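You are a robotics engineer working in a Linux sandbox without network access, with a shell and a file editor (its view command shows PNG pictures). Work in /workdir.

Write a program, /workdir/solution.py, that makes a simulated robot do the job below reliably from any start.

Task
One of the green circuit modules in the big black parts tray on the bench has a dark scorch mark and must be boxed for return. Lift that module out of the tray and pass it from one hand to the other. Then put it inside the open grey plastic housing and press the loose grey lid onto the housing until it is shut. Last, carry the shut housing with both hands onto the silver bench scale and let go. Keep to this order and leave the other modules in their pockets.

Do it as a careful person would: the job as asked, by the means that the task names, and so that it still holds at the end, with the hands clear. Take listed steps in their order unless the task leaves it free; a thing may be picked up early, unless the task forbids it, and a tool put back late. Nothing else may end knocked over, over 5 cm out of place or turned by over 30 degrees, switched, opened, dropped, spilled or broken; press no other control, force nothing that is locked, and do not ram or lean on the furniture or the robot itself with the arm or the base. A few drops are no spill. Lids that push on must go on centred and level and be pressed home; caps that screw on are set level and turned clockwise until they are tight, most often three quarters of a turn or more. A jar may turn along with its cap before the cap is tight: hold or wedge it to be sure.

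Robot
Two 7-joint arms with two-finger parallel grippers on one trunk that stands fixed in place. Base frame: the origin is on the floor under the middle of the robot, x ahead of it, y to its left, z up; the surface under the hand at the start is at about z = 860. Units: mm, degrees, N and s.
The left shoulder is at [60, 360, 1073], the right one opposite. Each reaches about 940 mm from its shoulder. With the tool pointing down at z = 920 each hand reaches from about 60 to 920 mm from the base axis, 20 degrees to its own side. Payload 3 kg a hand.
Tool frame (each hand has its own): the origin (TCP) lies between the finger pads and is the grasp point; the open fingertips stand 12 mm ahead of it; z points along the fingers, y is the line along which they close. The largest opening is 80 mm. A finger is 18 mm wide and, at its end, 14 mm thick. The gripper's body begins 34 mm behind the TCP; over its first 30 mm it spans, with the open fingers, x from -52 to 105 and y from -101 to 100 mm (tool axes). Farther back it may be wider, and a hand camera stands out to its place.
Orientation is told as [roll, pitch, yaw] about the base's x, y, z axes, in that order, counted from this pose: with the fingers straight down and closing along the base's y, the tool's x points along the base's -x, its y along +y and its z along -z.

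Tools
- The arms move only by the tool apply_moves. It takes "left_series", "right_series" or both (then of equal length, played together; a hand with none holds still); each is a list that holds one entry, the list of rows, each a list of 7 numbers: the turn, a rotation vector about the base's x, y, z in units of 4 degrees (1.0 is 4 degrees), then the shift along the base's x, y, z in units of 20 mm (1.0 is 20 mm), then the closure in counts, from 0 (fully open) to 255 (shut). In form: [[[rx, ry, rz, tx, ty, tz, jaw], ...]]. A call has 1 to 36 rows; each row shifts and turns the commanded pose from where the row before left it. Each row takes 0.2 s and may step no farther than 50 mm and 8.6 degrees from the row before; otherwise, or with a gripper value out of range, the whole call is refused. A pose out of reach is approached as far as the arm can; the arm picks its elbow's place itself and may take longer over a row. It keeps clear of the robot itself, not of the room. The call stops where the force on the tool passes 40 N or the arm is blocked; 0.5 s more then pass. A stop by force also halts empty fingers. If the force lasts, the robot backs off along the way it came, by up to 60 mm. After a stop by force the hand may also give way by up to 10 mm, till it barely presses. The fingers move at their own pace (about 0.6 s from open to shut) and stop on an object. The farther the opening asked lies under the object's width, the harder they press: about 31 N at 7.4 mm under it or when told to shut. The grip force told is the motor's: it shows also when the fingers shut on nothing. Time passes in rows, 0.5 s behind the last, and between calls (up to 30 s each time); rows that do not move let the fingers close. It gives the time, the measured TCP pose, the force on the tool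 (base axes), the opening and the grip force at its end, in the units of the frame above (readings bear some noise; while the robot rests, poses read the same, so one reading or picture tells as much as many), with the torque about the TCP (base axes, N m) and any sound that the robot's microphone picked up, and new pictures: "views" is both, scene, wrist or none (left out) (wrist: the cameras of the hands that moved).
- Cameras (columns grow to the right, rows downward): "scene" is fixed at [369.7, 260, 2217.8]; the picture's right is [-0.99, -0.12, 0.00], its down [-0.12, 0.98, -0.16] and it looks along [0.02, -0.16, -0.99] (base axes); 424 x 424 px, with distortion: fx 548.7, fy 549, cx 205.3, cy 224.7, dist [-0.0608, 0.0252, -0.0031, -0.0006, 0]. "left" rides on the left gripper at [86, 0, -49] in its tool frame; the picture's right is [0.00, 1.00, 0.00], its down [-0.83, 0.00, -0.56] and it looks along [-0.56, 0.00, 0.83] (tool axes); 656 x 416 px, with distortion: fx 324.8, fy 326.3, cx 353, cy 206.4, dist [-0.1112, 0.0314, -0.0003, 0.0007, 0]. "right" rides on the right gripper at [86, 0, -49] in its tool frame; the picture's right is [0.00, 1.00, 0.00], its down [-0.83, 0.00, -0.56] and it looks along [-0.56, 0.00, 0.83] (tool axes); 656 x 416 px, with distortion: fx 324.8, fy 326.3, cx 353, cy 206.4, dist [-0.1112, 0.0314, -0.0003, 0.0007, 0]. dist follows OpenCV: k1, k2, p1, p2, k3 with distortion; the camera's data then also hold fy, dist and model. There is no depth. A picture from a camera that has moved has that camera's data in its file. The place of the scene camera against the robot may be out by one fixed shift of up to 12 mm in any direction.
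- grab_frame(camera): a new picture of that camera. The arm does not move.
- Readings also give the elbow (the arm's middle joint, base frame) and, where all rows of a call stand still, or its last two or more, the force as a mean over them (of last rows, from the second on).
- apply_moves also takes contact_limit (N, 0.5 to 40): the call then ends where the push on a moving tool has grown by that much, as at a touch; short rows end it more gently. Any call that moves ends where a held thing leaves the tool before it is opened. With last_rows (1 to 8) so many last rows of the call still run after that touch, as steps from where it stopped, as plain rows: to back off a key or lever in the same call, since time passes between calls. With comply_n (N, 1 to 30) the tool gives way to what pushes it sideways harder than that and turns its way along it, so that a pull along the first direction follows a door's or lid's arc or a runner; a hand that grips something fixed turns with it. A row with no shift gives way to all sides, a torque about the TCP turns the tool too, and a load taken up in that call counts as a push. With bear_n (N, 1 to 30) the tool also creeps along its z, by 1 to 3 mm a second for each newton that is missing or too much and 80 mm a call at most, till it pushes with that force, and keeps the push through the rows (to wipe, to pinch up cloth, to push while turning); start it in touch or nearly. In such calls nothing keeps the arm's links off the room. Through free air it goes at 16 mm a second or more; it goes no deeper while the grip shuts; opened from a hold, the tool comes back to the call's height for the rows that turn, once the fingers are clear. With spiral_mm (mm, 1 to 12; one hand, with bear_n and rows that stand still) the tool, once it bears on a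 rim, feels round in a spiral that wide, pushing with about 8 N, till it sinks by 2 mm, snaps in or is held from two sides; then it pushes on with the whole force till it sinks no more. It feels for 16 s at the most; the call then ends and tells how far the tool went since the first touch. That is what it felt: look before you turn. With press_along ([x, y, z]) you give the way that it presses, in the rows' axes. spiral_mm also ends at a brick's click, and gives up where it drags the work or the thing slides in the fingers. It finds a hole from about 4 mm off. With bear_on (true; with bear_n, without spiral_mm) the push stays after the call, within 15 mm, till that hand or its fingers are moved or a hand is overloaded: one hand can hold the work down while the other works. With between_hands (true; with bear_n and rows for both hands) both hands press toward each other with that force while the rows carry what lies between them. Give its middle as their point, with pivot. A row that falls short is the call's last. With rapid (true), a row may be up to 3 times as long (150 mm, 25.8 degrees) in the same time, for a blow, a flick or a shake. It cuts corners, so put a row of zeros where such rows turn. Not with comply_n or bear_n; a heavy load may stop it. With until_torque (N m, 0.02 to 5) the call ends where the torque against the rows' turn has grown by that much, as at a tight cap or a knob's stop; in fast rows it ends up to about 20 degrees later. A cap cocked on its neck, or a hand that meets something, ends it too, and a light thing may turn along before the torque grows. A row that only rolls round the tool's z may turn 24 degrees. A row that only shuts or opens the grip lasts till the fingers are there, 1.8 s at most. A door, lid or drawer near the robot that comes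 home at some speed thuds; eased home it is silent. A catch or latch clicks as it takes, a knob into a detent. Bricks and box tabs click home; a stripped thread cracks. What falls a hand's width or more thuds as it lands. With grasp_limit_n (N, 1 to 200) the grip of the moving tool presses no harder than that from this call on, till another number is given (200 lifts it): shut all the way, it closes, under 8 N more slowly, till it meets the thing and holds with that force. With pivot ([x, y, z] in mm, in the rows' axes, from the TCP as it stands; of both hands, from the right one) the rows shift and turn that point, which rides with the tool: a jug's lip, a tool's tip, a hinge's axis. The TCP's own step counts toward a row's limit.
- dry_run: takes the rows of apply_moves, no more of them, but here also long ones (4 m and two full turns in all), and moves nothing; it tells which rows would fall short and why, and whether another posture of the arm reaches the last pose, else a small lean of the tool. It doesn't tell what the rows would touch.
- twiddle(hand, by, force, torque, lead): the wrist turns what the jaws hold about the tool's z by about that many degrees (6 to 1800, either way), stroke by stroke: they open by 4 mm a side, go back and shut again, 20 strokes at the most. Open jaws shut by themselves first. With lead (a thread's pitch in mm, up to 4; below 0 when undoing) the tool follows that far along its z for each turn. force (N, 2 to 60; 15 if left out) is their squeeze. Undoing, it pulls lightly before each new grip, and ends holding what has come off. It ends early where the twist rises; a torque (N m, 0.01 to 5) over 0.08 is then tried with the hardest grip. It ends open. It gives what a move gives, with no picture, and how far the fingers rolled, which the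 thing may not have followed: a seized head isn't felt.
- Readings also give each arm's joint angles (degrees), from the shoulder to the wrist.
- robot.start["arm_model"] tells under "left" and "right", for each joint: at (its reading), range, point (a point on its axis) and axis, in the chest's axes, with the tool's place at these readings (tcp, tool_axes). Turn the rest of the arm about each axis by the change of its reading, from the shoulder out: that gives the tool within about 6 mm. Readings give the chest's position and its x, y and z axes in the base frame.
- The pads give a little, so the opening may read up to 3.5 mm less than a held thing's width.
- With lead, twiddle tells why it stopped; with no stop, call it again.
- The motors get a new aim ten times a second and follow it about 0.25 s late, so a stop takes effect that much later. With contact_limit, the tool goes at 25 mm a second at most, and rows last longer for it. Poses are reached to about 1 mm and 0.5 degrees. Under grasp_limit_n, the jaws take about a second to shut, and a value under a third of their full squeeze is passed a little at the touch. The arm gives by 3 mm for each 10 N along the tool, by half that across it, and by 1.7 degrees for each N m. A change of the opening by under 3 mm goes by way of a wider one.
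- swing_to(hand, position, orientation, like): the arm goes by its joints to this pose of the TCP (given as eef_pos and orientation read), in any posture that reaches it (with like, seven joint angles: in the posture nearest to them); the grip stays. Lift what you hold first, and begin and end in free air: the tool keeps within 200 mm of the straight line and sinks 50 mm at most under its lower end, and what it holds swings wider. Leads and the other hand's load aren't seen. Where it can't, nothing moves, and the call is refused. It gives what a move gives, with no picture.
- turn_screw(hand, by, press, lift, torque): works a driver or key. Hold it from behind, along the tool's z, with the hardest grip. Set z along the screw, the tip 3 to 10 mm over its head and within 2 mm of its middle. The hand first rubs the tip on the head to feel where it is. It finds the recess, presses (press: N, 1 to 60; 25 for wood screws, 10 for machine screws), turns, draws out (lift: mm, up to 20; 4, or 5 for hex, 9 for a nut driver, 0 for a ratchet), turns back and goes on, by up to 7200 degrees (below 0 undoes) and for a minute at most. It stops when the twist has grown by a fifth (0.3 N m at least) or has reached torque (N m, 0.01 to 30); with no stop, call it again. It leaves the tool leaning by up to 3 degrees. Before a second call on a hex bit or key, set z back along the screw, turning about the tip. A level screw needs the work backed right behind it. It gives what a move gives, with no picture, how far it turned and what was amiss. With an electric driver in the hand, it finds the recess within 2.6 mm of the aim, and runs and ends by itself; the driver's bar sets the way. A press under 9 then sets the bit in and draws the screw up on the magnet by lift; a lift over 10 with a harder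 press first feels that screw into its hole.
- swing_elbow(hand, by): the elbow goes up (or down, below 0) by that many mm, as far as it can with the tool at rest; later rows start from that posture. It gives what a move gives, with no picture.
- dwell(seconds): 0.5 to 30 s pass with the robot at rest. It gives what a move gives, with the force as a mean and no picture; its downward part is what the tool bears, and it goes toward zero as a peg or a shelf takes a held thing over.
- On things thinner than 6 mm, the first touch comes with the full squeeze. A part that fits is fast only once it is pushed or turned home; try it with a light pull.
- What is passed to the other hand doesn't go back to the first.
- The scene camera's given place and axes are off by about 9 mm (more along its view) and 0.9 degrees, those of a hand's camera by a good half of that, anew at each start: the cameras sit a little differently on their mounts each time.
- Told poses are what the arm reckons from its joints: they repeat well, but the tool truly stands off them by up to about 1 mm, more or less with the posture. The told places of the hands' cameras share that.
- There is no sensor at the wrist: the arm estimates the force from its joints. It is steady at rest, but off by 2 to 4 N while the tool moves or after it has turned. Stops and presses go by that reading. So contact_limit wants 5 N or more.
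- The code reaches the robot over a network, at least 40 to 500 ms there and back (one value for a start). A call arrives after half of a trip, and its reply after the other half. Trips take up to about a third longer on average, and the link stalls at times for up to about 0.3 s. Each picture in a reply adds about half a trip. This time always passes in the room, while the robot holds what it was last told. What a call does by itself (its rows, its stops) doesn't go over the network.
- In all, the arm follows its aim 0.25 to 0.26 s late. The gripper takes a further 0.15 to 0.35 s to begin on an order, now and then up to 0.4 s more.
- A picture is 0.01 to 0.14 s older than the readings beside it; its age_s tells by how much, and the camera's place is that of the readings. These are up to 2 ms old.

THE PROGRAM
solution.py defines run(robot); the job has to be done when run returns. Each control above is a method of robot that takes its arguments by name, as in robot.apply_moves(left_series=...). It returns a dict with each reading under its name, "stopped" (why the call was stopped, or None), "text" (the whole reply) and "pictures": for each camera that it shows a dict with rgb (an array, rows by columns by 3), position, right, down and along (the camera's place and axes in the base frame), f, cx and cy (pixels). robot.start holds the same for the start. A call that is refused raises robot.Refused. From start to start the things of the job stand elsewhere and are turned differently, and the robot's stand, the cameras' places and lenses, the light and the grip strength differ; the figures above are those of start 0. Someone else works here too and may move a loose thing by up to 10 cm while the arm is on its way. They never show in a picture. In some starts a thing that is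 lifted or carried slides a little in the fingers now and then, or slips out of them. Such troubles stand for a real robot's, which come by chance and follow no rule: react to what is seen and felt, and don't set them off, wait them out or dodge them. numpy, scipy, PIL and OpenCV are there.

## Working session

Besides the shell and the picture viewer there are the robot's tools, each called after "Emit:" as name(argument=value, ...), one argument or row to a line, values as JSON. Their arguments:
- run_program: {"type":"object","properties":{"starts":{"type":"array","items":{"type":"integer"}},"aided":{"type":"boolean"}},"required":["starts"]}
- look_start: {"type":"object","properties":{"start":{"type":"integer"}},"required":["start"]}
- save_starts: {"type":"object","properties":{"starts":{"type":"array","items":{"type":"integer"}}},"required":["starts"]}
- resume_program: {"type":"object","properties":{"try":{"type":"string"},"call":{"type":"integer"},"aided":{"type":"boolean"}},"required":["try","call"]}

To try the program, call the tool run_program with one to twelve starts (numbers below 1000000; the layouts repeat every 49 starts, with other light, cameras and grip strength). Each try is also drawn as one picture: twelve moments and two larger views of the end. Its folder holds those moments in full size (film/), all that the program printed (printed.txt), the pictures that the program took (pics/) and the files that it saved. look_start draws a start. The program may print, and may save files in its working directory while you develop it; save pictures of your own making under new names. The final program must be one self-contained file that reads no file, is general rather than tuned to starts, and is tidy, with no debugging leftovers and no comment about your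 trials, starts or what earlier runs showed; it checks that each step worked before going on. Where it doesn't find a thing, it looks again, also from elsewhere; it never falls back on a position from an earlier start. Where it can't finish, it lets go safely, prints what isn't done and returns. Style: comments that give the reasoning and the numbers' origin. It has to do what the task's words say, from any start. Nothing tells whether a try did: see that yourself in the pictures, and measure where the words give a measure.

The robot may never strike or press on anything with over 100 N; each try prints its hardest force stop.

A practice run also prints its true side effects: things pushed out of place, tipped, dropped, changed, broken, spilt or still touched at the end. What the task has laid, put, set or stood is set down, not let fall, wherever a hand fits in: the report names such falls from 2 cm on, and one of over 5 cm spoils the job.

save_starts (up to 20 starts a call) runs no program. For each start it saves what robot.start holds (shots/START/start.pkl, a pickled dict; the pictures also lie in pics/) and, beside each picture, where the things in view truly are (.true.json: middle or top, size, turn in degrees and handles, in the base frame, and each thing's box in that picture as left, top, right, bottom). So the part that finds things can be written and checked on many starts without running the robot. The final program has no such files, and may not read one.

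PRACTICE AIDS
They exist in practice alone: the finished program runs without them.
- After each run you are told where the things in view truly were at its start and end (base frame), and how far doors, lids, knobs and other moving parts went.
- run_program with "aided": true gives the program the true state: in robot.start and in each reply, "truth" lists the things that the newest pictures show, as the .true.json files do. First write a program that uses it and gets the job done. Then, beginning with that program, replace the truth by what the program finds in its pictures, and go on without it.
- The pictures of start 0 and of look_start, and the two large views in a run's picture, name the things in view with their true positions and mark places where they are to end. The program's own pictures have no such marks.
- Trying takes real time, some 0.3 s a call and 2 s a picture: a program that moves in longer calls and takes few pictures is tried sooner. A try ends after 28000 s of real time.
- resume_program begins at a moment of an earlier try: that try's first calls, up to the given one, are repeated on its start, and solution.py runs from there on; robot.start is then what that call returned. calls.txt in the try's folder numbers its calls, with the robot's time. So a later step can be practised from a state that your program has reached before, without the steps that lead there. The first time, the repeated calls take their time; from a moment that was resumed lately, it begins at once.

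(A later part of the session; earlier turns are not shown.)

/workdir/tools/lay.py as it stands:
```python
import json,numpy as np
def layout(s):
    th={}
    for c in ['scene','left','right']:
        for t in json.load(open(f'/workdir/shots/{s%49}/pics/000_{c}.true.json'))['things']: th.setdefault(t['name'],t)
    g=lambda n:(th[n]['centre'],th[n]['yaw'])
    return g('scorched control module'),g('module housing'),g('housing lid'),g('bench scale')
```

```bash
cd /workdir && sed -n 300,621p src/p5_job.py
```

```text
        z = BENCH + LID[2] * (name == 'lid')
        spots = np.array([frame(x, y, z, yaw) for x in np.arange(self.edge + 75, front - 60, 25)
                          for y in np.arange(right_end + 70, left_end, 25) for yaw in range(0, 360, 30)])
        boxes = self.boxes().values()
        free = np.min([clearance(spots, outline(*LID[:2]), boxes),
                       *(room(hand, spots @ each.pose, each.opening, boxes) for each in (grip, next_grip))], 0)
        distance = np.linalg.norm(spots[:, :3, 3] - self.arms.pose(hand)[:3, 3], axis=1)
        goal = spots[np.argmax(np.minimum(free, 20) - 0.01 * distance)] @ grip.pose
        self.travel(hand, up(goal, 40))
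        self.arms.feel({hand: [up(goal, -1)]})
        self.let_go(hand)

    def pick(self, hand, name, grip):
        """Sees to it that the hand holds the thing by this very grip."""
        if not self.held[hand]:
            self.take_up(hand, name, [grip, *SPARE_GRIPS[name]])
        if self.held[hand].grip is not grip or not self.held[hand].sound:
            self.set_down(hand, grip)
            self.take_up(hand, name, [grip])

    # ------------------------------------------------------------ making room

    def slide_needed(self):
        """A slide that makes room at the housing, or None if it can stay where it is."""
        housing, scale, boxes = level(self.at[self.case]), self.at['scale'], self.boxes(self.case)
        # Till the module is in, either end of the housing can be the connector's.
        halves = np.array([housing, housing @ frame(yaw=180)][:2 if 'module' in self.steps else 1])
        # Room for all steps at once saves a later slide; in a tight spot, take them one by one.
        trials = [(self.steps[:count], ENOUGH) for count in range(len(self.steps), 0, -1)]
        for steps, wanted in [*trials, (self.steps[:1], SCANT)]:
            work = work_room(halves, steps, scale, boxes)
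            if work.max() >= wanted:
                self.at[self.case] = self.at[self.case] @ frame(yaw=180 * work.argmax())
                return None
            slide = (plan_slide(housing, steps, scale, boxes, self.edge, wanted + AMPLE - ENOUGH)
                     or plan_slide(housing, steps, scale, boxes, self.edge, wanted + 2))
            if slide:
                return slide
        raise Setback('there is no room to work at the housing')

    def make_room(self):
        """Slides the housing along the bench, if it stands too near something for the hands."""
        for _ in range(3):
            slide = self.slide_needed()
            if not slide:
                return
            grip, way = slide
            self.grasp(LEFT, self.case, grip, hover=90)
            # Bearing down by a millimetre (3 N) keeps the housing on the bench.
            short = self.arms.feel({LEFT: [up(pose @ grip.pose, -1) for pose in way[1:]]}, limit=15)
            self.let_go(LEFT)
            if short > 6:       # it has met something, so the neighbours may have been moved
                self.locate(LEFT, 'scale')
            self.locate(self.eye, self.case)
        raise Setback('the housing will not go where there is room')

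    # ------------------------------------------------------------ the module

    def pass_over(self):
        """The right hand takes the module from the left, low over the barest part of the bench."""
        # Farther left than y = 120, the right arm comes too near the left one.
        spots = np.array([frame(x, y, BENCH + 85, -90) for x in np.arange(self.edge + 80, 560, 20)
                          for y in range(-140, 121, 20)])
        boxes, board = self.boxes().values(), outline(43, 56)
        free = np.min([clearance(spots, board, boxes), room(LEFT, spots @ CONNECTOR.pose, CONNECTOR.opening, boxes),
                       room(RIGHT, spots @ NOTCH.pose, NOTCH.opening, boxes)], 0)
        bare = np.minimum(clearance(up(spots, -85), board, boxes), 40)
        spot = spots[np.argmax(10 * np.minimum(free, 20) + bare - 0.05 * np.abs(spots[:, 1, 3] - 20))]
        self.travel(LEFT, spot @ CONNECTOR.pose)
        self.arms.jaws({RIGHT: NOTCH.opening})
        outlook = spot @ view(np.array([0, -10, 10]), 210, 180, 55)
        self.fly({RIGHT: outlook})
        self.check_hold(LEFT)
        module = self.in_hand(LEFT, self.shot(RIGHT), 'module', (2, 2, 2, 2.5, 3, 2), SLIGHT)
        entry = module @ frame(50, 0, 12) @ NOTCH.pose
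        self.arms.move({RIGHT: [entry]}, step=20)
        try:
            # The open jaws clear the board by only 3 a side, so they are aimed again from here.
            module, _ = fit(MODELS['module side'], module, [self.shot(RIGHT)], (1, 1, 1, 0.7, 0.7, 0.5))
            if self.arms.feel({RIGHT: [module @ frame(32) @ NOTCH.pose, module @ NOTCH.pose]}) > 3:
                raise Setback('the right fingers met something on their way to the module')
            self.shut_on(RIGHT, 'module', NOTCH)
        except Setback:
            self.arms.move({RIGHT: [module @ frame(32) @ NOTCH.pose, entry, outlook]}, step=12)
            raise
        self.passed, self.held[LEFT] = True, None
        self.arms.jaws({LEFT: CONNECTOR.opening})
        self.arms.move({LEFT: [module @ frame(-30, 0, 25) @ CONNECTOR.pose,
                               module @ frame(-70, 0, 60) @ CONNECTOR.pose]}, step=12)
        self.check_hold(RIGHT)

    def put_module_in(self):
        self.travel(RIGHT, up(self.at['housing'] @ SEAT @ NOTCH.pose, 80))
        # From 65 away a millimetre is five pixels, so even the true pose finds little support.
        module = self.in_hand(RIGHT, self.cameras[RIGHT].shot(), 'module side', (2, 1.5, 2, 1, 3, 1), 0.22)
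        goal = self.track('housing', [self.shot(RIGHT)], TRIM) @ SEAT @ inv(module) @ self.arms.pose(RIGHT)
        self.check_room(goal)
        self.arms.move({RIGHT: [up(goal, 48)]}, step=12)
        # A touch within 12 of the goal is the floor: the rim would be met some 30 sooner.
        if self.arms.feel({RIGHT: [up(goal, 40), up(goal, -0.5)]}, limit=5) > 12:
            raise Setback('the module met the housing on its way in')
        self.check_housing()
        self.let_go(RIGHT)
        self.at['module'] = up(self.at['housing'], FLOOR)

    def module_is_in(self):
        module = self.locate(RIGHT, 'module')
        if module[2, 3] > BENCH + FLOOR + 5 or tilt_of(module) > 4:
            return False
        self.at['housing'] = facing(self.locate(RIGHT, 'housing'), module)
        return apart(module, up(self.at['housing'], FLOOR))[0] < 10

    def box_module(self):
        if not self.passed:
            if 'module' not in self.lifted:
                self.locate(RIGHT, 'housing')
                self.make_room()
            self.pick(LEFT, 'module', CONNECTOR)
            self.pass_over()
        elif not self.held[RIGHT] and self.module_is_in():
            return
        else:       # once passed, the module stays with the right hand
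            self.pick(RIGHT, 'module', NOTCH)
            self.locate(LEFT, 'housing')
            self.make_room()
        self.put_module_in()
        if not self.module_is_in():
            raise Setback('the module does not lie in the housing')

    # ------------------------------------------------------------ the lid

    def put_lid_on(self):
        """The lid fits within a millimetre, so the housing is made to line itself up.

        The corner farthest from the hand goes down first, 3.5 wide of the walls, while the rest of
        the skirt (7 deep) is still over them. It is drawn against both walls, and draws the
        housing along by some 5 while the lid comes level.
        """
        self.travel(RIGHT, self.at['housing'] @ frame(0, -60, SHUT + 85) @ WINDOW.pose)
        lid = self.in_hand(RIGHT, self.cameras[RIGHT].shot(), 'lid', (2, 2, 2, 2.5, 2, 1), FAIR)
        grip = inv(lid) @ self.arms.pose(RIGHT)
        shut = up(level(self.track('housing', [self.shot(RIGHT)], TRIM)), SHUT + 0.8)
        corner = frame(-52, -65, -LID[2])
        tilted = corner @ twist([0, 0, 0, 2.5, -3.1, 0]) @ inv(corner)
        hooked = shut @ frame(-3.5, -3.5, 2.2) @ tilted @ grip
        self.check_room(shut @ grip)
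        self.arms.move({RIGHT: [up(hooked, 85), up(hooked, 18)]}, step=15)
        if self.arms.feel({RIGHT: [up(hooked, 12), hooked]}) > 3:
            raise Setback('the lid met the housing too soon')
        self.arms.move({RIGHT: [shut @ frame(4, 4, 2.2) @ tilted @ grip]}, step=2)
        self.arms.move({RIGHT: [shut @ frame(6, 6, 1.5) @ grip]}, step=1)
        if self.arms.feel({RIGHT: [shut @ frame(6, 6, -9) @ grip]}, step=1) < 2:
            raise Setback('there is no housing under the lid')
        self.let_go(RIGHT, rise=25)
        self.at['housing'] = self.at['housing'] @ DRAWN
        self.at['lid'] = up(level(self.at['housing']), SHUT)

    def press_lid(self, ground):
        """Presses on the lid's middle till it snaps (at some 8 N). Tells how proud it then stands."""
        press = frame(*self.at['lid'][:2, 3], ground + SHUT, yaw_of(self.at['lid'])) @ tip(0, 0, 0, -90, 18)
        self.arms.jaws({RIGHT: 0})
        if apart(self.arms.pose(RIGHT), press)[0] > 90:
            self.travel(RIGHT, up(press, 30))
        for force in (18, 32):
            self.arms.move({RIGHT: [up(press, 18)]}, step=15)
            self.arms.feel({RIGHT: [up(press, -14)]}, limit=force)
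            proud = lowest(self.arms.pose(RIGHT), 0) - ground - SHUT
            if self.arms.sound == 'snap' or abs(proud) > 4:
                break
        self.arms.move({RIGHT: [up(press, 40)]}, step=15)
        return proud

    def lid_lies_on(self):
        """Whether the lid lies level, with its skirt over the walls."""
        lid = self.locate(RIGHT, 'lid')
        return abs(lid[2, 3] - BENCH - SHUT) < 3.5 and tilt_of(lid) < 2

    def shut_lid(self):
        if 'lid' not in self.lifted:
            self.make_room()
            self.pick(RIGHT, 'lid', WINDOW)
        elif self.held[RIGHT] or not self.lid_lies_on():
            self.pick(RIGHT, 'lid', WINDOW)
            self.locate(LEFT, 'housing')
            self.make_room()
        if self.held[RIGHT]:
            self.put_lid_on()
        proud = self.press_lid(BENCH)
        if not self.lid_lies_on() or (self.arms.sound != 'snap' and proud > 2):
            raise Setback('the lid is not shut')
        self.at['shut housing'] = up(level(self.at['lid']), -SHUT)

    # ------------------------------------------------------------ onto the scale

    def corners_held(self):
        """For each hand, whether it holds. The pads meet a corner at 16 to 28; on nothing they shut."""
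        return [8 < self.arms.width(hand) < CORNER_WIDTH + 8 for hand in HANDS]

    def scale_is_under(self, housing, hands):
        shots = [self.shot(hand) for hand in hands]
        for shot in shots:
            shot.cover(housing, MODELS['shut housing'].blocks)
        return fit(MODELS['scale'], self.at['scale'], shots, NEAR)[1] > FAIR

    def carry_over(self):
        housing, boxes = self.at['shut housing'], self.boxes('shut housing')
        plan = (plan_carry(level(housing), self.at['scale'], boxes, ENOUGH)
                or plan_carry(level(housing), self.at['scale'], boxes, SCANT))
        if not plan:
            raise Setback('there is no way to carry the housing to the scale')

        def tools(*poses):
            return {hand: [pose @ plan.grips[hand] for pose in poses] for hand in HANDS}

        def bear(*poses, step):
            """Rows from the planned pose, not the measured one: the arms give under the squeeze."""
            return not self.arms.play(self.arms.rows(tools(*poses), step)) and all(self.corners_held())

        def here():
            return level(self.arms.pose(RIGHT) @ inv(plan.grips[RIGHT]))
        self.aim = inv(self.at['scale']) @ plan.end
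        open_wide = {hand: CORNER_WIDTH + 24 for hand in HANDS}
        self.arms.jaws(open_wide)
        self.park(RIGHT)        # the two arms will be close, so both set out from a good posture
        self.travel(RIGHT, up(housing, 95) @ plan.grips[RIGHT] @ frame(25))
        self.fly({LEFT: up(housing, 95) @ plan.grips[LEFT] @ frame(25)})
        housing = level(self.track('shut housing', [self.shot(hand) for hand in HANDS], NEAR))
        self.arms.move(tools(up(housing, 50)), step=15)
        if self.arms.feel(tools(up(housing, 42), housing)) > 3:
            raise Setback('the fingers met something beside the housing')
        # The slanting walls wedge the hands apart. At 12 N the jaws hold ten times the weight.
        self.arms.jaws({hand: 0 for hand in HANDS}, squeeze=12)
        way = [up(housing, LIFT), *plan.way[1:]]
        if all(self.corners_held()) and self.arms.sound != 'pop' and bear(housing, way[0], step=8):
            if bear(*way, step=16) and self.scale_is_under(way[-1], HANDS) and self.arms.sound != 'pop':
                bear(way[-1], plan.end, step=3)
            elif all(self.corners_held()):      # back, to look for the scale or to see to the lid
                reached = np.argmin([apart(here(), pose)[0] for pose in way])
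                if bear(here(), *way[reached::-1], step=16):
                    bear(way[0], housing, step=3)
        if any(self.corners_held()) and here()[2, 3] > BENCH + SCALE[2] + 5:    # stopped in mid-air
            self.arms.feel({hand: [up(self.arms.pose(hand), BENCH - here()[2, 3])] for hand in HANDS}, limit=8)
        self.at['shut housing'] = here()
        self.arms.jaws(open_wide)
        self.arms.move({hand: [up(self.arms.pose(hand), 60)] for hand in HANDS}, step=8)
        self.fly(PARK)

    def is_on_scale(self):
        """Whether the housing stands flat on the plate, where it was meant to. Both are seen anew."""
        housing = self.locate(LEFT, 'shut housing')
        if housing[2, 3] < BENCH + SCALE[2] / 2 or not self.scale_is_under(housing, [LEFT]):
            self.locate(LEFT, 'scale')
        off = inv(self.at['scale'] @ self.aim) @ housing
        return np.hypot(*off[:2, 3]) < 14 and abs(off[2, 3]) < SCALE[2] / 3 and tilt_of(off) < 4

    def keep_shut(self):
        """Presses the lid home again if it was heard to come open."""
        if self.arms.sound == 'pop':
            housing = self.locate(RIGHT, 'shut housing')
            self.at['lid'] = up(housing, SHUT)
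            self.press_lid(BENCH + SCALE[2] * (housing[2, 3] > BENCH + SCALE[2] / 2))
        if self.arms.sound == 'pop':
            raise Setback('the lid has come open')

    def weigh(self):
        self.keep_shut()
        if not self.is_on_scale():
            self.make_room()
            self.carry_over()
            self.keep_shut()
            if not self.is_on_scale():
                raise Setback('the housing does not stand on the scale')
        self.fly(PARK)

    # ------------------------------------------------------------ setbacks

    def back_off(self):
        """Lifts both hands by the same height, so that neither runs into the other."""
        self.note_losses()
        if self.held[LEFT] and self.held[LEFT].name == self.case:
            self.let_go(LEFT)
        poses = {hand: self.arms.pose(hand) for hand in HANDS}
        rise = max(self.raised(hand, pose)[2, 3] - pose[2, 3] for hand, pose in poses.items())
        self.arms.play(self.arms.rows({hand: [pose, up(pose, rise + 1)] for hand, pose in poses.items()}, 12))
        self.note_losses()

    def start_over(self, again):
        """After a setback. The same one again may lie with the grip, so that is then renewed."""
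        self.retries += 1
        self.back_off()
        if again and self.held[RIGHT]:
            self.held[RIGHT] = self.held[RIGHT]._replace(sound=False)

    def give_up(self):
        for hand in HANDS:
            if self.held[hand]:
                self.set_down(hand, self.held[hand].grip)
        self.fly(PARK)


def run(robot):
    job = Job(robot)
    work = {'bearings': (job.get_bearings, 'finding the parts'),
            'module': (job.box_module, 'passing the module and putting it in the housing'),
            'lid': (job.shut_lid, 'shutting the lid'),
            'carry': (job.weigh, 'carrying the housing onto the scale')}
    setbacks = []
    while len(setbacks) < PATIENCE + 3:     # three more goes at letting go safely
        try:
            if setbacks:
                job.start_over(again=setbacks[-2:-1] == setbacks[-1:])
            while job.steps and len(setbacks) < PATIENCE:
                work[job.steps[0]][0]()
                job.steps.pop(0)
            if job.steps:
                job.give_up()
            break
        except (Setback, robot.Refused) as why:
            print('Setback:', why)
            setbacks.append(str(why))
    if job.steps:
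        print('Not done:', '; '.join(work[step][1] for step in job.steps))
```

```bash
cd /workdir && cat src/dev_log.py src/dev_dropset.py build.sh tools/drops.py /tmp/t1.py; cat /tmp/o0.txt /tmp/o1.txt; cat tools/vis.py
```

```text
# ======================= development hooks =======================
import pickle, sys, time, traceback
np.set_printoptions(precision=1, suppress=True, linewidth=200)
_f = open('log.txt', 'w')
_print = print
def log(*a): _print(*a, file=_f, flush=True)
def print(*a): _print(*(str(x)[:110] for x in a)); log('PRINT', *a)
TRUE = {'module': 'scorched control module', 'module side': 'scorched control module', 'housing': 'module housing', 'shut housing': 'module housing', 'lid': 'housing lid', 'scale': 'bench scale'}
_H = {'module': 15, 'module side': 15, 'housing': 19, 'shut housing': 19, 'lid': -5, 'scale': 9}
_P = None
def _where():
    out = []; f = sys._getframe(2)
    while f:
        n = f.f_code.co_name
        if f.f_code.co_filename == _where.__code__.co_filename and n not in ('run', 'play', 'shot', 'fly', 'wrapped') and n[0] not in '<_': out.append(n)
        f = f.f_back
    return '.'.join(out[::-1])
class _Proxy:
    def __init__(s, robot): s.r = robot; s.start = robot.start; s.Refused = robot.Refused; s.n = 0; s.truth = None; s.last = robot.start; s.seen = {}; s.all = {}
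    def __getattr__(s, name):
        fn = getattr(s.r, name)
        def call(**k):
            s.n += 1; r = fn(**k); w = _where()
            if name == 'grab_frame':
                s.truth = r.get('truth'); p = r['pictures'][k['camera']]
                cv2.imwrite(f'c{s.n:03d}.png', p['rgb'][:, :, ::-1])
                cam = _J.cameras[k['camera']]
                pickle.dump({'hand': k['camera'], 'where': w, 'truth': s.truth, 'cam': {a: b for a, b in p.items() if a != 'rgb'}, 'mount': cam.mount, 'cast': cam.cast, 'at': dict(_J.at),
                             'held': {h: (x.name, x.grip.pose) if x else None for h, x in _J.held.items()},
                             'now': {a: b for a, b in s.last.items() if a not in ('pictures', 'truth')}}, open(f'c{s.n:03d}.pkl', 'wb'))
                t = ''
                for x in s.truth or []:
                    if x['name'] in list(TRUE.values()) + ['duct tape']:
                        v = (x['centre'], x['yaw'], x['tilt']); s.all[x['name']] = x
                        if s.seen.get(x['name']) != v: t += f" | {x['name'].split()[-1]} {v}"
                        s.seen[x['name']] = v
                log(s.n, 'PIC', k['camera'], w, t, 'HEARD ' + r['text'][-80:] if 'heard' in r['text'] else '')
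            elif name == 'apply_moves':
                s.last = r; hs = [h for h in HANDS if h + '_series' in k]
                heard = r['text'].partition('heard:')[2].partition('\n')[0]
                log(s.n, f"t{r['time']:.0f}", w, len(k[hs[0] + '_series'][0]), *[f"{h[0]} {np.round(r[h + '_eef_pos']).astype(int).tolist()} F{np.round(r[h + '_contact_force']).astype(int).tolist()} w{r[h + '_gripper_width']} J{np.round(r[h + '_joint angles']).astype(int).tolist()}" for h in hs], ('STOP ' + str(r['stopped'])[:110]) if r['stopped'] else '', 'HEARD' + heard if heard else '')
            else: log(s.n, name, w, r['text'][:200])
            return r
        return call
def _err(name, P):
    x = _P.all.get(TRUE[name])
    if x is None: return f'at {P[:3, 3]} yaw {yaw_of(P):.1f} tilt {tilt_of(P):.1f}'
    d = level(P)[:3, :3].T @ ((P @ frame(z=_H[name]))[:3, 3] - x['centre']); a = wrap(yaw_of(P) - x['yaw'])
    if 'housing' in name: a = wrap(2 * a) / 2
    return f"err {d} yaw {a:.1f} tilt {tilt_of(P):.1f}/{x['tilt']}"
_Q = {}
_fit = fit
def fit(model, guess, shots, slack):
    r = _fit(model, guess, shots, slack); _Q[r[0][:3, 3].tobytes()] = r[1]
    f = sys._getframe(1).f_code.co_name
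    if f in ('track', 'pass_over', 'scale_is_under', 'check_housing'):
        name = [k for k, v in MODELS.items() if v is model][0]; log('   ', f, name, 'q%.2f' % r[1], _err(name, r[0]), 'moved', untwist(inv(guess) @ r[0]))
    return r
def _hook(cls, name, after):
    fn = getattr(cls, name)
    def wrapped(*a, **k):
        t = time.process_time(); r = fn(*a, **k); after(a, r, time.process_time() - t); return r
    setattr(cls, name, wrapped)
def _q(P): return 'q%.2f' % _Q.get(P[:3, 3].tobytes(), -1)
_hook(Job, 'spot', lambda a, r, t: log('    spot', a[1], len(r), *((_q(r[0]), _err(a[1], r[0])) if r else ()), 'cpu %.0f' % t))
_hook(Job, 'in_hand', lambda a, r, t: log('    in_hand', a[3], _q(r), _err(a[3], r), 'vs nominal', untwist(a[0].held[a[1]].grip.pose @ inv(a[0].arms.pose(a[1])) @ r)))
_hook(Job, 'press_lid', lambda a, r, t: log('    proud %.1f' % r))
_hook(Job, 'slide_needed', lambda a, r, t: log('    slide', None if r is None else (untwist(inv(r[1][0]) @ r[1][-1]), r[0].width), 'cpu %.0f' % t))
def _bear(a, r, t):
    j = a[0]; log('    mounts', *(untwist(c.mount) for c in j.cameras.values() if c.mount is not None))
    m, l = _P.all.get(TRUE['module']), _P.all.get(TRUE['lid']); f, _, e = j.along_tray(); T = j.fixed['tester']
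    if m and l: log('    furniture err: edge %.0f front %.0f left %.0f tester %.0f %.0f' % (j.edge - l['centre'][0] + 150, f - m['centre'][0] + 94, e - m['centre'][1] - 160, T.pose[0, 3] - 150 - l['centre'][0] - 157, T.pose[1, 3] - 130 - l['centre'][1] - 560))
_hook(Job, 'get_bearings', _bear)
def _init(a, r, t):
    global _J; _J = a[0]
_hook(Job, '__init__', _init)
_run = run
def run(robot):
    global _P; _P = _Proxy(robot)
    try: _run(_P)
    except Exception: log(traceback.format_exc()); _print(traceback.format_exc()[-700:])
    log('cpu', time.process_time())


def _drop(job, hand, goal, when):
    """Opens the jaws part way along a move."""
    A = job.arms; name, grip, _ = job.held[hand]
    A.move({hand: [job.raised(hand, A.pose(hand))]}, 25)
    P = A.pose(hand); rows = A.rows({hand: [P, job.raised(hand, goal)]}, 25)[hand]
    for i, r in enumerate(rows):
        P = P.copy(); P[:3, :3] = Rotation.from_rotvec(np.array(r[:3]) * 4, degrees=True).as_matrix() @ P[:3, :3]; P[:3, 3] += np.array(r[3:6]) * 20
        if when(P @ inv(grip.pose), i / len(rows)): break
    rows = rows[:i + 2]
    for r in rows[max(0, i - 2):]: r[6] = round(255 * (1 - min(grip.width + 8, 80) / 80))
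    A.play({hand: rows + [[0] * 6 + [rows[-1][6]]] * 3})
    A.jaws({hand: 0}); job.note_losses(); log('DROPPED', name, job.at[name][:3, 3])

def _run(robot):
    job = Job(robot); rng = np.random.default_rng(int(abs(robot.start['left_eef_pos'][0]) * 10))
    job.get_bearings(); front = job.along_tray()[0]
    def round_(hand, name):
        for aspect in ((0, 0), (0, 35), (60, 35), (120, 35), (180, 35), (-60, 35), (-100, 35)):
            job.look_at(hand, job.at[name][:3, 3], 250, *aspect)
    job.pick(LEFT, 'module', CONNECTOR); x = front + rng.uniform(-15, 55)
    _drop(job, LEFT, frame(job.edge + 90, rng.uniform(-100, 120), BENCH + 85, -90) @ CONNECTOR.pose, lambda P, s: P[0, 3] < x)
    round_(LEFT, 'module')
    job.pick(RIGHT, 'lid', WINDOW); f = rng.uniform(0.15, 1)
    _drop(job, RIGHT, job.at['housing'] @ frame(0, -60, SHUT + 85) @ WINDOW.pose, lambda P, s: s > f)
    round_(RIGHT, 'lid')
#!/bin/bash
# build.sh [dev_*.py ...]: solution.py = the parts, plus the named hooks
cd /workdir/src; cat p1_geo.py p2_arms.py p3_sight.py p4_plan.py p5_job.py "$@" > ../solution.py; python3 -m py_compile ../solution.py && wc -l ../solution.py
import sys; sys.path.insert(0,'/workdir/tools')
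from vis import *
def cases(pattern='023_*'):
    for run in sorted(os.path.basename(d) for d in glob.glob('/workdir/runs/'+pattern)):
        ms=[(c,m) for c,m in meta(run) if m['where'].startswith('round_')]
        for hand,name in (('left','module'),('right','lid')):
            cs=[(c,m) for c,m in ms if m['hand']==hand]
            if cs:
                t=[x for c,m in cs for x in m['truth'] if x['name']==TRUE[name]]
                yield run,name,[c for c,m in cs],(t[0] if t else None),cs[0][1]['at'][name]
if __name__=='__main__':
    ims={'module':[],'lid':[]}
    for run,name,cs,t,at in cases():
        s=load2(run,cs[0]); u=s.project(np.array([t['centre']],float))[0].astype(int)
        x=np.clip(u[0]-160,0,336); y=np.clip(u[1]-130,0,156); im=np.clip(s.rgb[y:y+260,x:x+320,::-1],0,255).astype(np.uint8).copy()
        cv2.putText(im,f"{run[-3:]} tilt {t['tilt']} n{len(cs)} off {np.linalg.norm((at[:3,3]-t['centre'])[:2]):.0f}",(4,14),0,.5,(0,0,255),1); ims[name].append(im)
    sheet(ims['module']+[np.zeros_like(im)]+ims['lid'],4,'a.png')
import sys; sys.path.insert(0,'/workdir/tools')
from drops import *
def facing_(shot,pose):
    ray=shot.pose[:3,3]-pose[:3,3]; return abs(pose[:3,2]@ray)/np.linalg.norm(ray)
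NORMALS=[frame(yaw=a)@frame(pitch=t) for t,n in ((0,1),(20,6),(40,12)) for a in np.arange(n)*360/n]
def rough(name,shots,place):
    out=[]
    for face,flip in ((name,0),('module back',180))[:1+(name=='module')]:
        M=MODELS[face]; found=[]
        for N in NORMALS:
            for d in np.arange(-90,91,18):
                plane=frame(*place[:2],BENCH+50)@N@frame(z=d,roll=flip)
                shot=max(shots,key=lambda s:facing_(s,plane))
                for sc,P in itertools.islice(candidates(M,shot,plane,190),8):
                    if BENCH-8<P[2,3]<BENCH+115 and (name!='module' or greenish(shot.patch(M,P,-40,40,-52,16)).sum()>200): found.append((sc,P,face,shot))
        found.sort(key=lambda f:-f[0]); out.append(found)
    return out
if __name__=='__main__':
    res={}
    for run,name,cs,t,at in list(cases())[int(sys.argv[1])::2]:
        shots=[load2(run,c) for c in cs]; t0=time.time(); out=rough(name,shots,at[:3,3])
        print(run,name,t['tilt'],'t%.0f'%(time.time()-t0))
        for found in out:
            for i,(sc,P,face,shot) in enumerate(found[:5]): print('   ',face,'%.2f'%sc,(P@frame(z=-DZ[name]))[:3,3]-t['centre'],'yaw %.0f tilt %.0f'%(wrap(yaw_of(P)-t['yaw']),tilt_of(P)),shot.tag[-4:],flush=True)
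        res[run,name]=[[(a,b,c,d.tag[-4:]) for a,b,c,d in f[:300]] for f in out]
    pickle.dump(res,open(f'/tmp/rough{sys.argv[1]}.pkl','wb'))
023_start185 module 17 t62
    module 0.19 [-1.6 -0.3  4. ] yaw 1 tilt 0 c052
    module 0.19 [3.7 2.7 5.5] yaw -8 tilt 40 c060
    module 0.19 [-21.9  -6.3 -43.6] yaw -8 tilt 40 c060
    module 0.18 [5.5 1.4 9.4] yaw -6 tilt 40 c060
    module 0.18 [ 5.4 -0.3  9.5] yaw -3 tilt 20 c060
023_start188 module 13 t56
    module 0.21 [ 19.3 -11.3 -35.6] yaw 4 tilt 20 c056
    module 0.20 [ 19.3 -11.3 -35.6] yaw 1 tilt 20 c056
    module 0.19 [ 34.4 -19.5 -49.4] yaw 4 tilt 20 c056
    module 0.18 [-1.6  0.8 13.6] yaw 7 tilt 40 c056
    module 0.18 [ 27.7 -19.8 -53.2] yaw 7 tilt 40 c056
023_start189 module 32 t58
    module 0.22 [-0.9 -4.   3.4] yaw -3 tilt 40 c061
    module 0.19 [-0.2 -1.   5.6] yaw -1 tilt 20 c061
    module 0.18 [ -9.2   2.  -10.3] yaw -1 tilt 20 c061
    module 0.17 [-30.   11.  -41.1] yaw -1 tilt 20 c061
    module 0.17 [-28.8  29.  -67.2] yaw -3 tilt 40 c061
023_start190 module 0 t56
    module 0.23 [ 2.1 -5.8 -0.7] yaw -3 tilt 20 c060
    module 0.23 [-1.8  2.1  2. ] yaw -2 tilt 0 c052
    module 0.20 [  3.9  -2.7 -13.7] yaw 3 tilt 40 c062
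    module 0.20 [  3.9   3.1 -13. ] yaw 5 tilt 20 c062
    module 0.20 [ 3.6  2.1 -0.2] yaw 1 tilt 20 c060
023_start191 module 37 t47
    module 0.20 [0.5 2.9 8.4] yaw 3 tilt 40 c060
    module 0.19 [-8.5  4.6 -9.3] yaw 6 tilt 40 c060
    module 0.19 [-0.3  6.5  2.6] yaw 3 tilt 20 c060
    module 0.18 [ 11.   34.6 -12.8] yaw 27 tilt 20 c056
    module 0.18 [-1.   3.5  0.4] yaw 1 tilt 40 c060
023_start185 lid 0 t26
    lid 0.23 [0.4 0.3 2. ] yaw -1 tilt 0 c078
    lid 0.18 [ 2.1  1.6 -6.6] yaw -3 tilt 20 c082
    lid 0.17 [ -9.9  -5.2 -24. ] yaw 3 tilt 20 c090
    lid 0.16 [ -3.5   3.9 -19.3] yaw -15 tilt 40 c082
    lid 0.15 [0.4 0.3 2. ] yaw 179 tilt 0 c078
023_start188 lid 18 t24
    lid 0.20 [-1.4 -0.1  2.2] yaw 1 tilt 20 c093
    lid 0.19 [-84.9 -90.8 -35. ] yaw -162 tilt 0 c081
    lid 0.19 [  2.1  -3.8 -17. ] yaw 3 tilt 0 c081
    lid 0.18 [ -3.9  -0.8 -17. ] yaw -3 tilt 0 c081
    lid 0.18 [-0.  -0.8  0.1] yaw -5 tilt 20 c089
023_start189 lid 22 t25
    lid 0.19 [ 57.1  83.6 -34. ] yaw -30 tilt 0 c080
    lid 0.18 [ 44.8  73.3 -30.1] yaw -35 tilt 20 c092
    lid 0.18 [ 41.1  85.3 -35. ] yaw 145 tilt 40 c092
    lid 0.17 [ 54.1  89.6 -34. ] yaw 150 tilt 0 c080
    lid 0.17 [ 47.4  71.8 -30.1] yaw 145 tilt 20 c092
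023_start190 lid 0 t24
    lid 0.23 [0.6 3.3 4. ] yaw 0 tilt 0 c078
    lid 0.21 [ 30.6 177.3   4. ] yaw 159 tilt 0 c078
    lid 0.20 [ 34.6 177.3   5.3] yaw -16 tilt 20 c086
    lid 0.20 [  3.3  -3.2 -14.7] yaw -2 tilt 20 c088
    lid 0.20 [ 33.6 177.3   4. ] yaw -21 tilt 0 c078
023_start191 lid 21 t24
    lid 0.21 [ 32.7 105.1 -34. ] yaw -29 tilt 0 c080
    lid 0.21 [ 26.7 117.1 -34. ] yaw 151 tilt 0 c080
    lid 0.20 [ 21.4 117.1 -32.5] yaw -9 tilt 40 c088
    lid 0.19 [-4.4 -5.9  8.3] yaw 1 tilt 20 c084
    lid 0.19 [ 23.7 108.1 -16. ] yaw 154 tilt 0 c080
023_start192 lid 21 t25
    lid 0.19 [ 82.9  77.9 -35.3] yaw -3 tilt 40 c088
    lid 0.19 [-1.   3.3 -6. ] yaw 0 tilt 20 c084
    lid 0.18 [-1.   3.3 -6. ] yaw -3 tilt 20 c084
    lid 0.18 [ 76.8  82.6 -22.9] yaw 3 tilt 20 c088
    lid 0.17 [ 64.8  85.4 -26. ] yaw -180 tilt 20 c088
023_start193 lid 27 t22
    lid 0.19 [ 0.9 -0.6 -7.5] yaw 2 tilt 20 c078
    lid 0.19 [-0.1  3.7 10.5] yaw 2 tilt 20 c078
    lid 0.18 [ 3.5 -3.3 -7.3] yaw 5 tilt 40 c086
    lid 0.17 [-6.4 -0.1  2.8] yaw 176 tilt 20 c088
    lid 0.17 [ -3.4  -2.  -25.4] yaw -1 tilt 20 c078
023_start195 lid 18 t23
    lid 0.21 [  85.1 -101.6  -34. ] yaw 4 tilt 0 c078
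    lid 0.21 [  85.1 -104.6  -34. ] yaw -176 tilt 0 c078
    lid 0.18 [ 95.9 -86.7 -30.6] yaw 6 tilt 20 c082
    lid 0.18 [ 92.1 -81.2 -29.6] yaw -174 tilt 20 c082
    lid 0.17 [ 85.1 -95.6 -16. ] yaw -176 tilt 0 c078
023_start196 lid 21 t23
    lid 0.18 [-1.   1.4 -2. ] yaw -0 tilt 20 c082
    lid 0.18 [ 51.2  90.7 -18.6] yaw 1 tilt 40 c088
    lid 0.17 [ 35.7  91.3 -28.5] yaw 3 tilt 40 c088
    lid 0.17 [ 36.2  94.3 -33. ] yaw -166 tilt 0 c078
    lid 0.17 [26.8 91.  -8.1] yaw 3 tilt 20 c088
023_start197 lid 5 t24
    lid 0.22 [ 0.6 -0.5 -4. ] yaw -0 tilt 0 c079
    lid 0.20 [  3.3  -2.5 -10. ] yaw 1 tilt 20 c089
    lid 0.18 [0.3 2.8 6.9] yaw 1 tilt 20 c089
    lid 0.18 [2.4 2.  1.8] yaw 1 tilt 20 c079
    lid 0.17 [  3.3  -2.5 -10. ] yaw 4 tilt 20 c089
023_start198 lid 19 t21
    lid 0.22 [ 0.5 -0.6  2.4] yaw 3 tilt 20 c086
    lid 0.20 [7.3 2.4 5.5] yaw 9 tilt 40 c086
    lid 0.19 [-1.1  0.1 -1.7] yaw -2 tilt 20 c084
    lid 0.18 [ -4.9  -3.6 -23. ] yaw 4 tilt 0 c078
    lid 0.18 [ 1.1 -0.6 -5. ] yaw -2 tilt 0 c078
import pickle, glob, os, sys, time, cv2, numpy as np
for _p in ('p1_geo','p2_arms','p3_sight'): exec(open(f'/workdir/src/{_p}.py').read())
np.set_printoptions(precision=1, suppress=True, linewidth=200)
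TRUE = {'module': 'scorched control module', 'housing': 'module housing', 'shut housing': 'module housing', 'lid': 'housing lid', 'scale': 'bench scale'}
DZ = {'module': -15, 'housing': -19, 'shut housing': -19, 'lid': 5, 'scale': -9}
RUNS = sorted(os.path.basename(d) for d in glob.glob('/workdir/runs/012_*')) + ['011_start0']
def meta(run):
    return [(os.path.basename(f)[:-4], pickle.load(open(f,'rb'))) for f in sorted(glob.glob(f'/workdir/runs/{run}/c[0-9]*.pkl'))]
def tool_of(m, h=None):
    h = h or m['hand']; r,p,y = m['now'][h+'_orientation']; return frame(*m['now'][h+'_eef_pos'], y,p,r) @ DOWN
def load(run, c, m=None, mount=None, wb=True):
    m = m or pickle.load(open(f'/workdir/runs/{run}/{c}.pkl','rb'))
    if mount is None:
        f=f'/workdir/runs/{run}/mount.pkl'
        mount = pickle.load(open(f,'rb'))[m['hand']] if os.path.exists(f) else np.eye(4)
    pic = dict(m['cam'], rgb=cv2.imread(f'/workdir/runs/{run}/{c}.png')[:,:,::-1])
    s = Shot(pic, tool_of(m), m['now'][m['hand']+'_gripper_width'], mount); s.rgb/=(tint(run,m['hand']) if wb else 1); s.m = m; s.tag=f'{run[4:]}/{c}'
    return s
def true(m, name):
    for t in m['truth'] or []:
        if t['name'] == TRUE[name]: return frame(*t['centre'], t['yaw']) @ frame(z=DZ[name]), t['tilt']
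    return None, None
def err(P, T, name=''):
    if name=='housing' and abs(wrap(yaw_of(P)-yaw_of(T)))>90: T = T @ frame(yaw=180)
    return untwist(inv(T) @ P)
def draw(s, items, sc=2, text='', crop=None):
    im = cv2.resize(np.clip(s.rgb[:,:,::-1],0,255).astype(np.uint8), None, fx=sc, fy=sc, interpolation=cv2.INTER_CUBIC)
    cs,_ = cv2.findContours((s.free<0.5).astype(np.uint8), cv2.RETR_LIST, cv2.CHAIN_APPROX_NONE)
    cv2.drawContours(im, [(c*sc).astype(np.int32) for c in cs], -1, (255,128,0), 1)
    for M,P,col in items:
        uv = s.project(carry(P, M.points)); k = s.sees(M.points,P,M.blocks)
        for u,v in uv[k]:
            cv2.circle(im, (int(((u+.5)*sc-.5)*16), int(((v+.5)*sc-.5)*16)), 12, col, -1, cv2.LINE_AA, 4)
    if crop:
        M,P,_=items[0]; c=(np.median(s.project(carry(P,M.points)),0)*sc).astype(int); w,h=crop
        x=int(np.clip(c[0]-w//2,0,im.shape[1]-w)); y=int(np.clip(c[1]-h//2,0,im.shape[0]-h)); im=im[y:y+h,x:x+w].copy()
    cv2.putText(im, s.tag+' '+text, (5,15), 0, 0.5, (0,0,255), 1)
    return im
def sheet(ims, n, out):
    while len(ims)%n: ims.append(np.zeros_like(ims[0]))
    cv2.imwrite('/workdir/view/'+out, np.vstack([np.hstack(ims[i:i+n]) for i in range(0,len(ims),n)]))
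def rect(s, P, z, half, res=0.25, grid=10):
    u=np.arange(-half[0],half[0],res); v=np.arange(half[1],-half[1],-res)
    X=np.stack(np.broadcast_arrays(u[None,:],v[:,None],z),-1).astype(float)
    return cv2.remap(s.rgb, s.project(carry(P,X)).astype(np.float32), None, cv2.INTER_CUBIC)[:,:,::-1]
def grid_on(im, half, res=0.25, grid=10):
    im=np.clip(im,0,255).astype(np.uint8).copy(); o=im.copy()
    for g in range(-(half[0]//grid)*grid,half[0],grid):
        i=int(round((g+half[0])/res)); cv2.line(o,(i,0),(i,im.shape[0]),(0,255,255),1); cv2.putText(im,str(g),(i,10),0,0.35,(0,0,255))
    for g in range(-(half[1]//grid)*grid,half[1],grid):
        i=int(round((half[1]-g)/res)); cv2.line(o,(0,i),(im.shape[1],i),(0,255,255),1); cv2.putText(im,str(g),(0,i),0,0.35,(0,0,255))
    return cv2.addWeighted(im,.8,o,.2,0)

_T={}
def tint(run,hand):
    if (run,hand) not in _T:
        c,m=[(c,m) for c,m in meta(run) if m['hand']==hand][0]; b=bench_colour(load(run,c,m,np.eye(4),False)); _T[run,hand]=b/b[1]
    return _T[run,hand]

Shot.shows=lambda s,px: cv2.remap(s.free, px.astype(np.float32), None, cv2.INTER_LINEAR) > 0.99
def load2(run,c,cover=False):
    m=pickle.load(open(f'/workdir/runs/{run}/{c}.pkl','rb')); s=load(run,c,m,m['mount'],False)
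    if m['cast'] is not None: s.rgb*=m['cast'][1]/m['cast']
    s.tool=tool_of(m); s.hold=m['held'][m['hand']]
    if cover and s.hold: s.cover(s.tool@inv(s.hold[1]),MODELS[s.hold[0]].blocks)
    return s
def each(pattern,where):
    for run in sorted(os.path.basename(d) for d in glob.glob('/workdir/runs/'+pattern)):
        for c,m in meta(run):
            if m['where'].endswith(where): yield run,c,m
```

```bash
cd /workdir && cat tools/sub.py tools/plansim.py tools/calib.py tools/ev.py; grep -n "proud" runs/01[789]_*/log.txt | awk '{print $NF}' | sort -n | tr '\n' ' '; grep -c "snap" runs/01[789]_*/log.txt | tr '\n' ' '
```

```text
def sub(p,*pairs):
    p='/workdir/src/'+p; s=open(p).read()
    for a,b in pairs:
        assert s.count(a)==1,(p,a,s.count(a))
        s=s.replace(a,b)
    open(p,'w').write(s)
import sys,time; sys.path.insert(0,'/workdir/tools')
exec(''.join(open(f'/workdir/src/{n}.py').read() for n in ('p1_geo','p2_arms','p3_sight','p4_plan','p5_job')))
from lay import layout
class R: start={}
def sim(s,seed,tape=False,mover=None):
    rng=np.random.default_rng(seed*100+s)
    (m,_),(h,hy),(l,ly),(sc,sy)=layout(s)
    j=Job(R); j.edge=l[0]-150+rng.uniform(-2,2); j.steps=['module','lid','carry']
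    j.at={'housing':frame(h[0],h[1],860,hy),'scale':frame(sc[0],sc[1],860,sy),'lid':frame(l[0],l[1],918,ly)}
    j.fixed={'tray':Box(frame(m[0]-97+300,m[1]+160+rng.uniform(0,19)-400,860),285,385,15,965),'tester':Box(frame(l[0]+157-18+150,l[1]+560-7+130,860),150,130,0,933),
      'stand':Box(frame(l[0],l[1],860,ly),0,20,58,908)}
    out=f'{s}:'; t=time.time()
    def room_():
        nonlocal out
        for _ in range(3):
            p=j.slide_needed()
            if not p: return
            d=untwist(inv(p[1][0])@p[1][-1]); out+=f' [{j.steps[0]} slide {np.linalg.norm(d[:3]):.0f}/{d[5]:.0f}]'
            j.at[j.case]=p[1][-1]@frame(*rng.normal(0,1,2),0,rng.normal(0,.7))
        raise Setback('3 slides')
    def shove(name):
        nonlocal out
        for _ in range(200):
            a,r=rng.uniform(0,2*np.pi),rng.uniform(50,100); P=frame(r*np.cos(a),r*np.sin(a))@j.at[name]@frame(yaw=rng.uniform(-15,15))
            pts=outline(*(SCALE[:2] if name=='scale' else HOUSING[:2]),5.)
            if clearance(P,pts,j.boxes(name).values())>5 and carry(P,pts)[:,0].min()>j.edge+5: j.at[name]=P; out+=f' ({name} moved {r:.0f})'; return
    try:
        room_()
        if mover=='housing': shove('housing'); room_()
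        j.steps.pop(0); room_()
        j.at['shut housing']=j.at['housing']@frame(*5+rng.normal(0,1.5,2),0,rng.normal(0,1)); j.steps.pop(0)
        if tape: j.fixed['stand']=Box(frame(l[0]-20,l[1],860),0,0,58,908)
        if mover=='scale': shove('scale')
        if mover=='shut': shove('shut housing')
        room_()
        H,S,b=j.at['shut housing'],j.at['scale'],j.boxes('shut housing')
        c=plan_carry(H,S,b,ENOUGH) or plan_carry(H,S,b,SCANT)
        if not c: raise Setback('NO CARRY')
        out+=f" leans {[round(180-tilt_of(c.grips[k])) for k in HANDS]} off {np.round((inv(S)@c.end)[:2,3])} room {carry_room(c.grips,H,b.values()):.0f}"
        ok=True
    except Setback as e: out+=' FAIL '+j.steps[0]+' '+str(e); ok=False
    return ok,out+f' t{time.time()-t:.0f}',j
if __name__=='__main__':
    seed=int(sys.argv[1]); tape='tape' in sys.argv; mover=([a for a in sys.argv[2:] if a in('housing','scale','shut')] or [None])[0]
    for s in range(49):
        ok,out,_=sim(s,seed,tape,mover)
        if not ok or 'v' in sys.argv or 'carry slide' in out: print(out,flush=True)
import sys; sys.path.insert(0,'/workdir/tools')
from vis import *
import builtins
def cal(run,hand):
    A=meta(run); L=[(c,m) for c,m in A if m['where']=='get_bearings.look_at' and m['hand']==hand and 'housing' in m['at'] and m['now'][hand+'_eef_pos'][2]<1200][:4]
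    return [load2(run,c) for c,m in L],[m for c,m in A if m['hand']==hand][-1]['mount']
E=[]
def max(x,*a,**k):
    if 'key' in k and isinstance(x,list) and len(x[0])==3: E[:]=x
    return builtins.max(x,*a,**k)
import vis; vis.max=max
runs=sorted(os.path.basename(d) for p in sys.argv[2:] for d in glob.glob('/workdir/runs/'+p))
for run in runs[int(sys.argv[1])::2]:
  for hand in HANDS:
    shots,old=cal(run,hand); T,_=true(shots[0].m,'housing'); H=shots[0].m['at']['housing']
    for s in shots: s.aim(None)
    t=time.process_time()
    try: M=find_mount(shots,H)
    except Setback as e: print(run,hand,'FAIL',e); continue
    t=time.process_time()-t
    errs=[]
    for s in shots:
        s.aim(M); errs.append(err(fit(MODELS['housing'],T,[s],(2,2,3,.7,.7,1))[0],T)[:3])
    d=untwist(inv(old)@M) if old is not None else np.zeros(6)
    best=builtins.max(E,key=lambda e:e[0]); rival=[e[0] for e in E if apart(e[2],M)[0]>2.5]
    flag=np.abs(d[:3]).max()>1.5 or np.abs(errs).max()>2 or (rival and best[0]-builtins.max(rival)<0.03) or best[1]>3.5
    if flag: print(run[:3]+run[9:],hand[0],untwist(M)[:3],'vs old',d[:3],'err',np.abs(errs).max(0),'q%.2f mis%.1f rival %.2f t%.0f'%(best[0],best[1],builtins.max(rival+[0]),t),flush=True)
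import sys,re,glob
# ev.py [-a] runs...: events of a run (-a: every measurement)
A='-a' in sys.argv; args=[a for a in sys.argv[1:] if a!='-a']
for d in [g for a in args for g in sorted(glob.glob(f'/workdir/runs/{a}'))]:
    print('==',d.split('/')[-1]); prev=''; n=''
    for l in open(d+'/log.txt'):
        l=l.rstrip()
        if l[:1].isdigit(): n=l.split()[0]
        show='PRINT' in l or 'HEARD' in l or l.startswith(('cpu','Trace','  File')) or 'Error' in l
        if 'STOP' in l and 'press_lid' not in l: show=True
        if 'PIC' in l and '|' in l and A: show=True
        if l.startswith('    '):
            m=re.search(r'err \[(.*?)\] yaw (\S+) tilt (\S+)/(\d+)',l); q=re.search(r' q(\S+)',l)
            if A or not (m or q or 'slide None' in l or 'mounts' in l): show=True
            if m and n.isdigit() and int(n)>24:
                e=[abs(float(x)) for x in m[1].split()]
                if max(e[:2])>2.4 or e[2]>3 or abs(float(m[2]))>1.5 or abs(float(m[3])-float(m[4]))>2: show=True
            if q and float(q[1])<0.5: show=True
            l=n+l[2:]
        if show and l!=prev:
            prev=l
            l=re.sub(r' J\[.*?\]','',l); l=re.sub(r'(\d)\.0\b',r'\1',l); l=re.sub(r' +',' ',l).replace('the force on the tool changed by as much as was asked','touch').replace('box_module.','').replace('locate.look_at','loc').replace('stopped in ','')
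            l=re.sub(r'; the commanded.*?( HEARD|$)',r'\1',l)
            print(l[:210])
-0.7 -0.6 -0.5 -0.3 -0.3 -0.2 -0.1 -0.1 -0.1 -0.0 -0.0 -0.0 -0.0 -0.0 0.1 0.1 0.1 0.1 0.1 0.2 0.2 0.2 0.4 0.4 0.4 0.4 0.4 0.4 0.4 0.5 0.5 0.7 0.8 runs/017_start0/log.txt:1 runs/017_start24/log.txt:1 runs/017_start4/log.txt:1 runs/017_start47/log.txt:1 runs/017_start51/log.txt:1 runs/017_start52/log.txt:1 runs/017_start55/log.txt:1 runs/017_start56/log.txt:1 runs/017_start57/log.txt:1 runs/017_start58/log.txt:1 runs/017_start59/log.txt:1 runs/017_start60/log.txt:1 runs/018_start110/log.txt:1 runs/018_start111/log.txt:0 runs/018_start112/log.txt:1 runs/018_start113/log.txt:0 runs/018_start114/log.txt:1 runs/018_start115/log.txt:1 runs/018_start117/log.txt:1 runs/018_start120/log.txt:1 runs/018_start121/log.txt:1 runs/018_start123/log.txt:1 runs/018_start124/log.txt:1 runs/018_start125/log.txt:1 runs/019_start111/log.txt:1 runs/019_start113/log.txt:1 runs/019_start115/log.txt:1 runs/019_start123/log.txt:1 runs/019_start176/log.txt:1 runs/019_start177/log.txt:1 runs/019_start178/log.txt:1 runs/019_start179/log.txt:0 runs/019_start180/log.txt:1 runs/019_start181/log.txt:1 runs/019_start182/log.txt:0 runs/019_start184/log.txt:1 
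```

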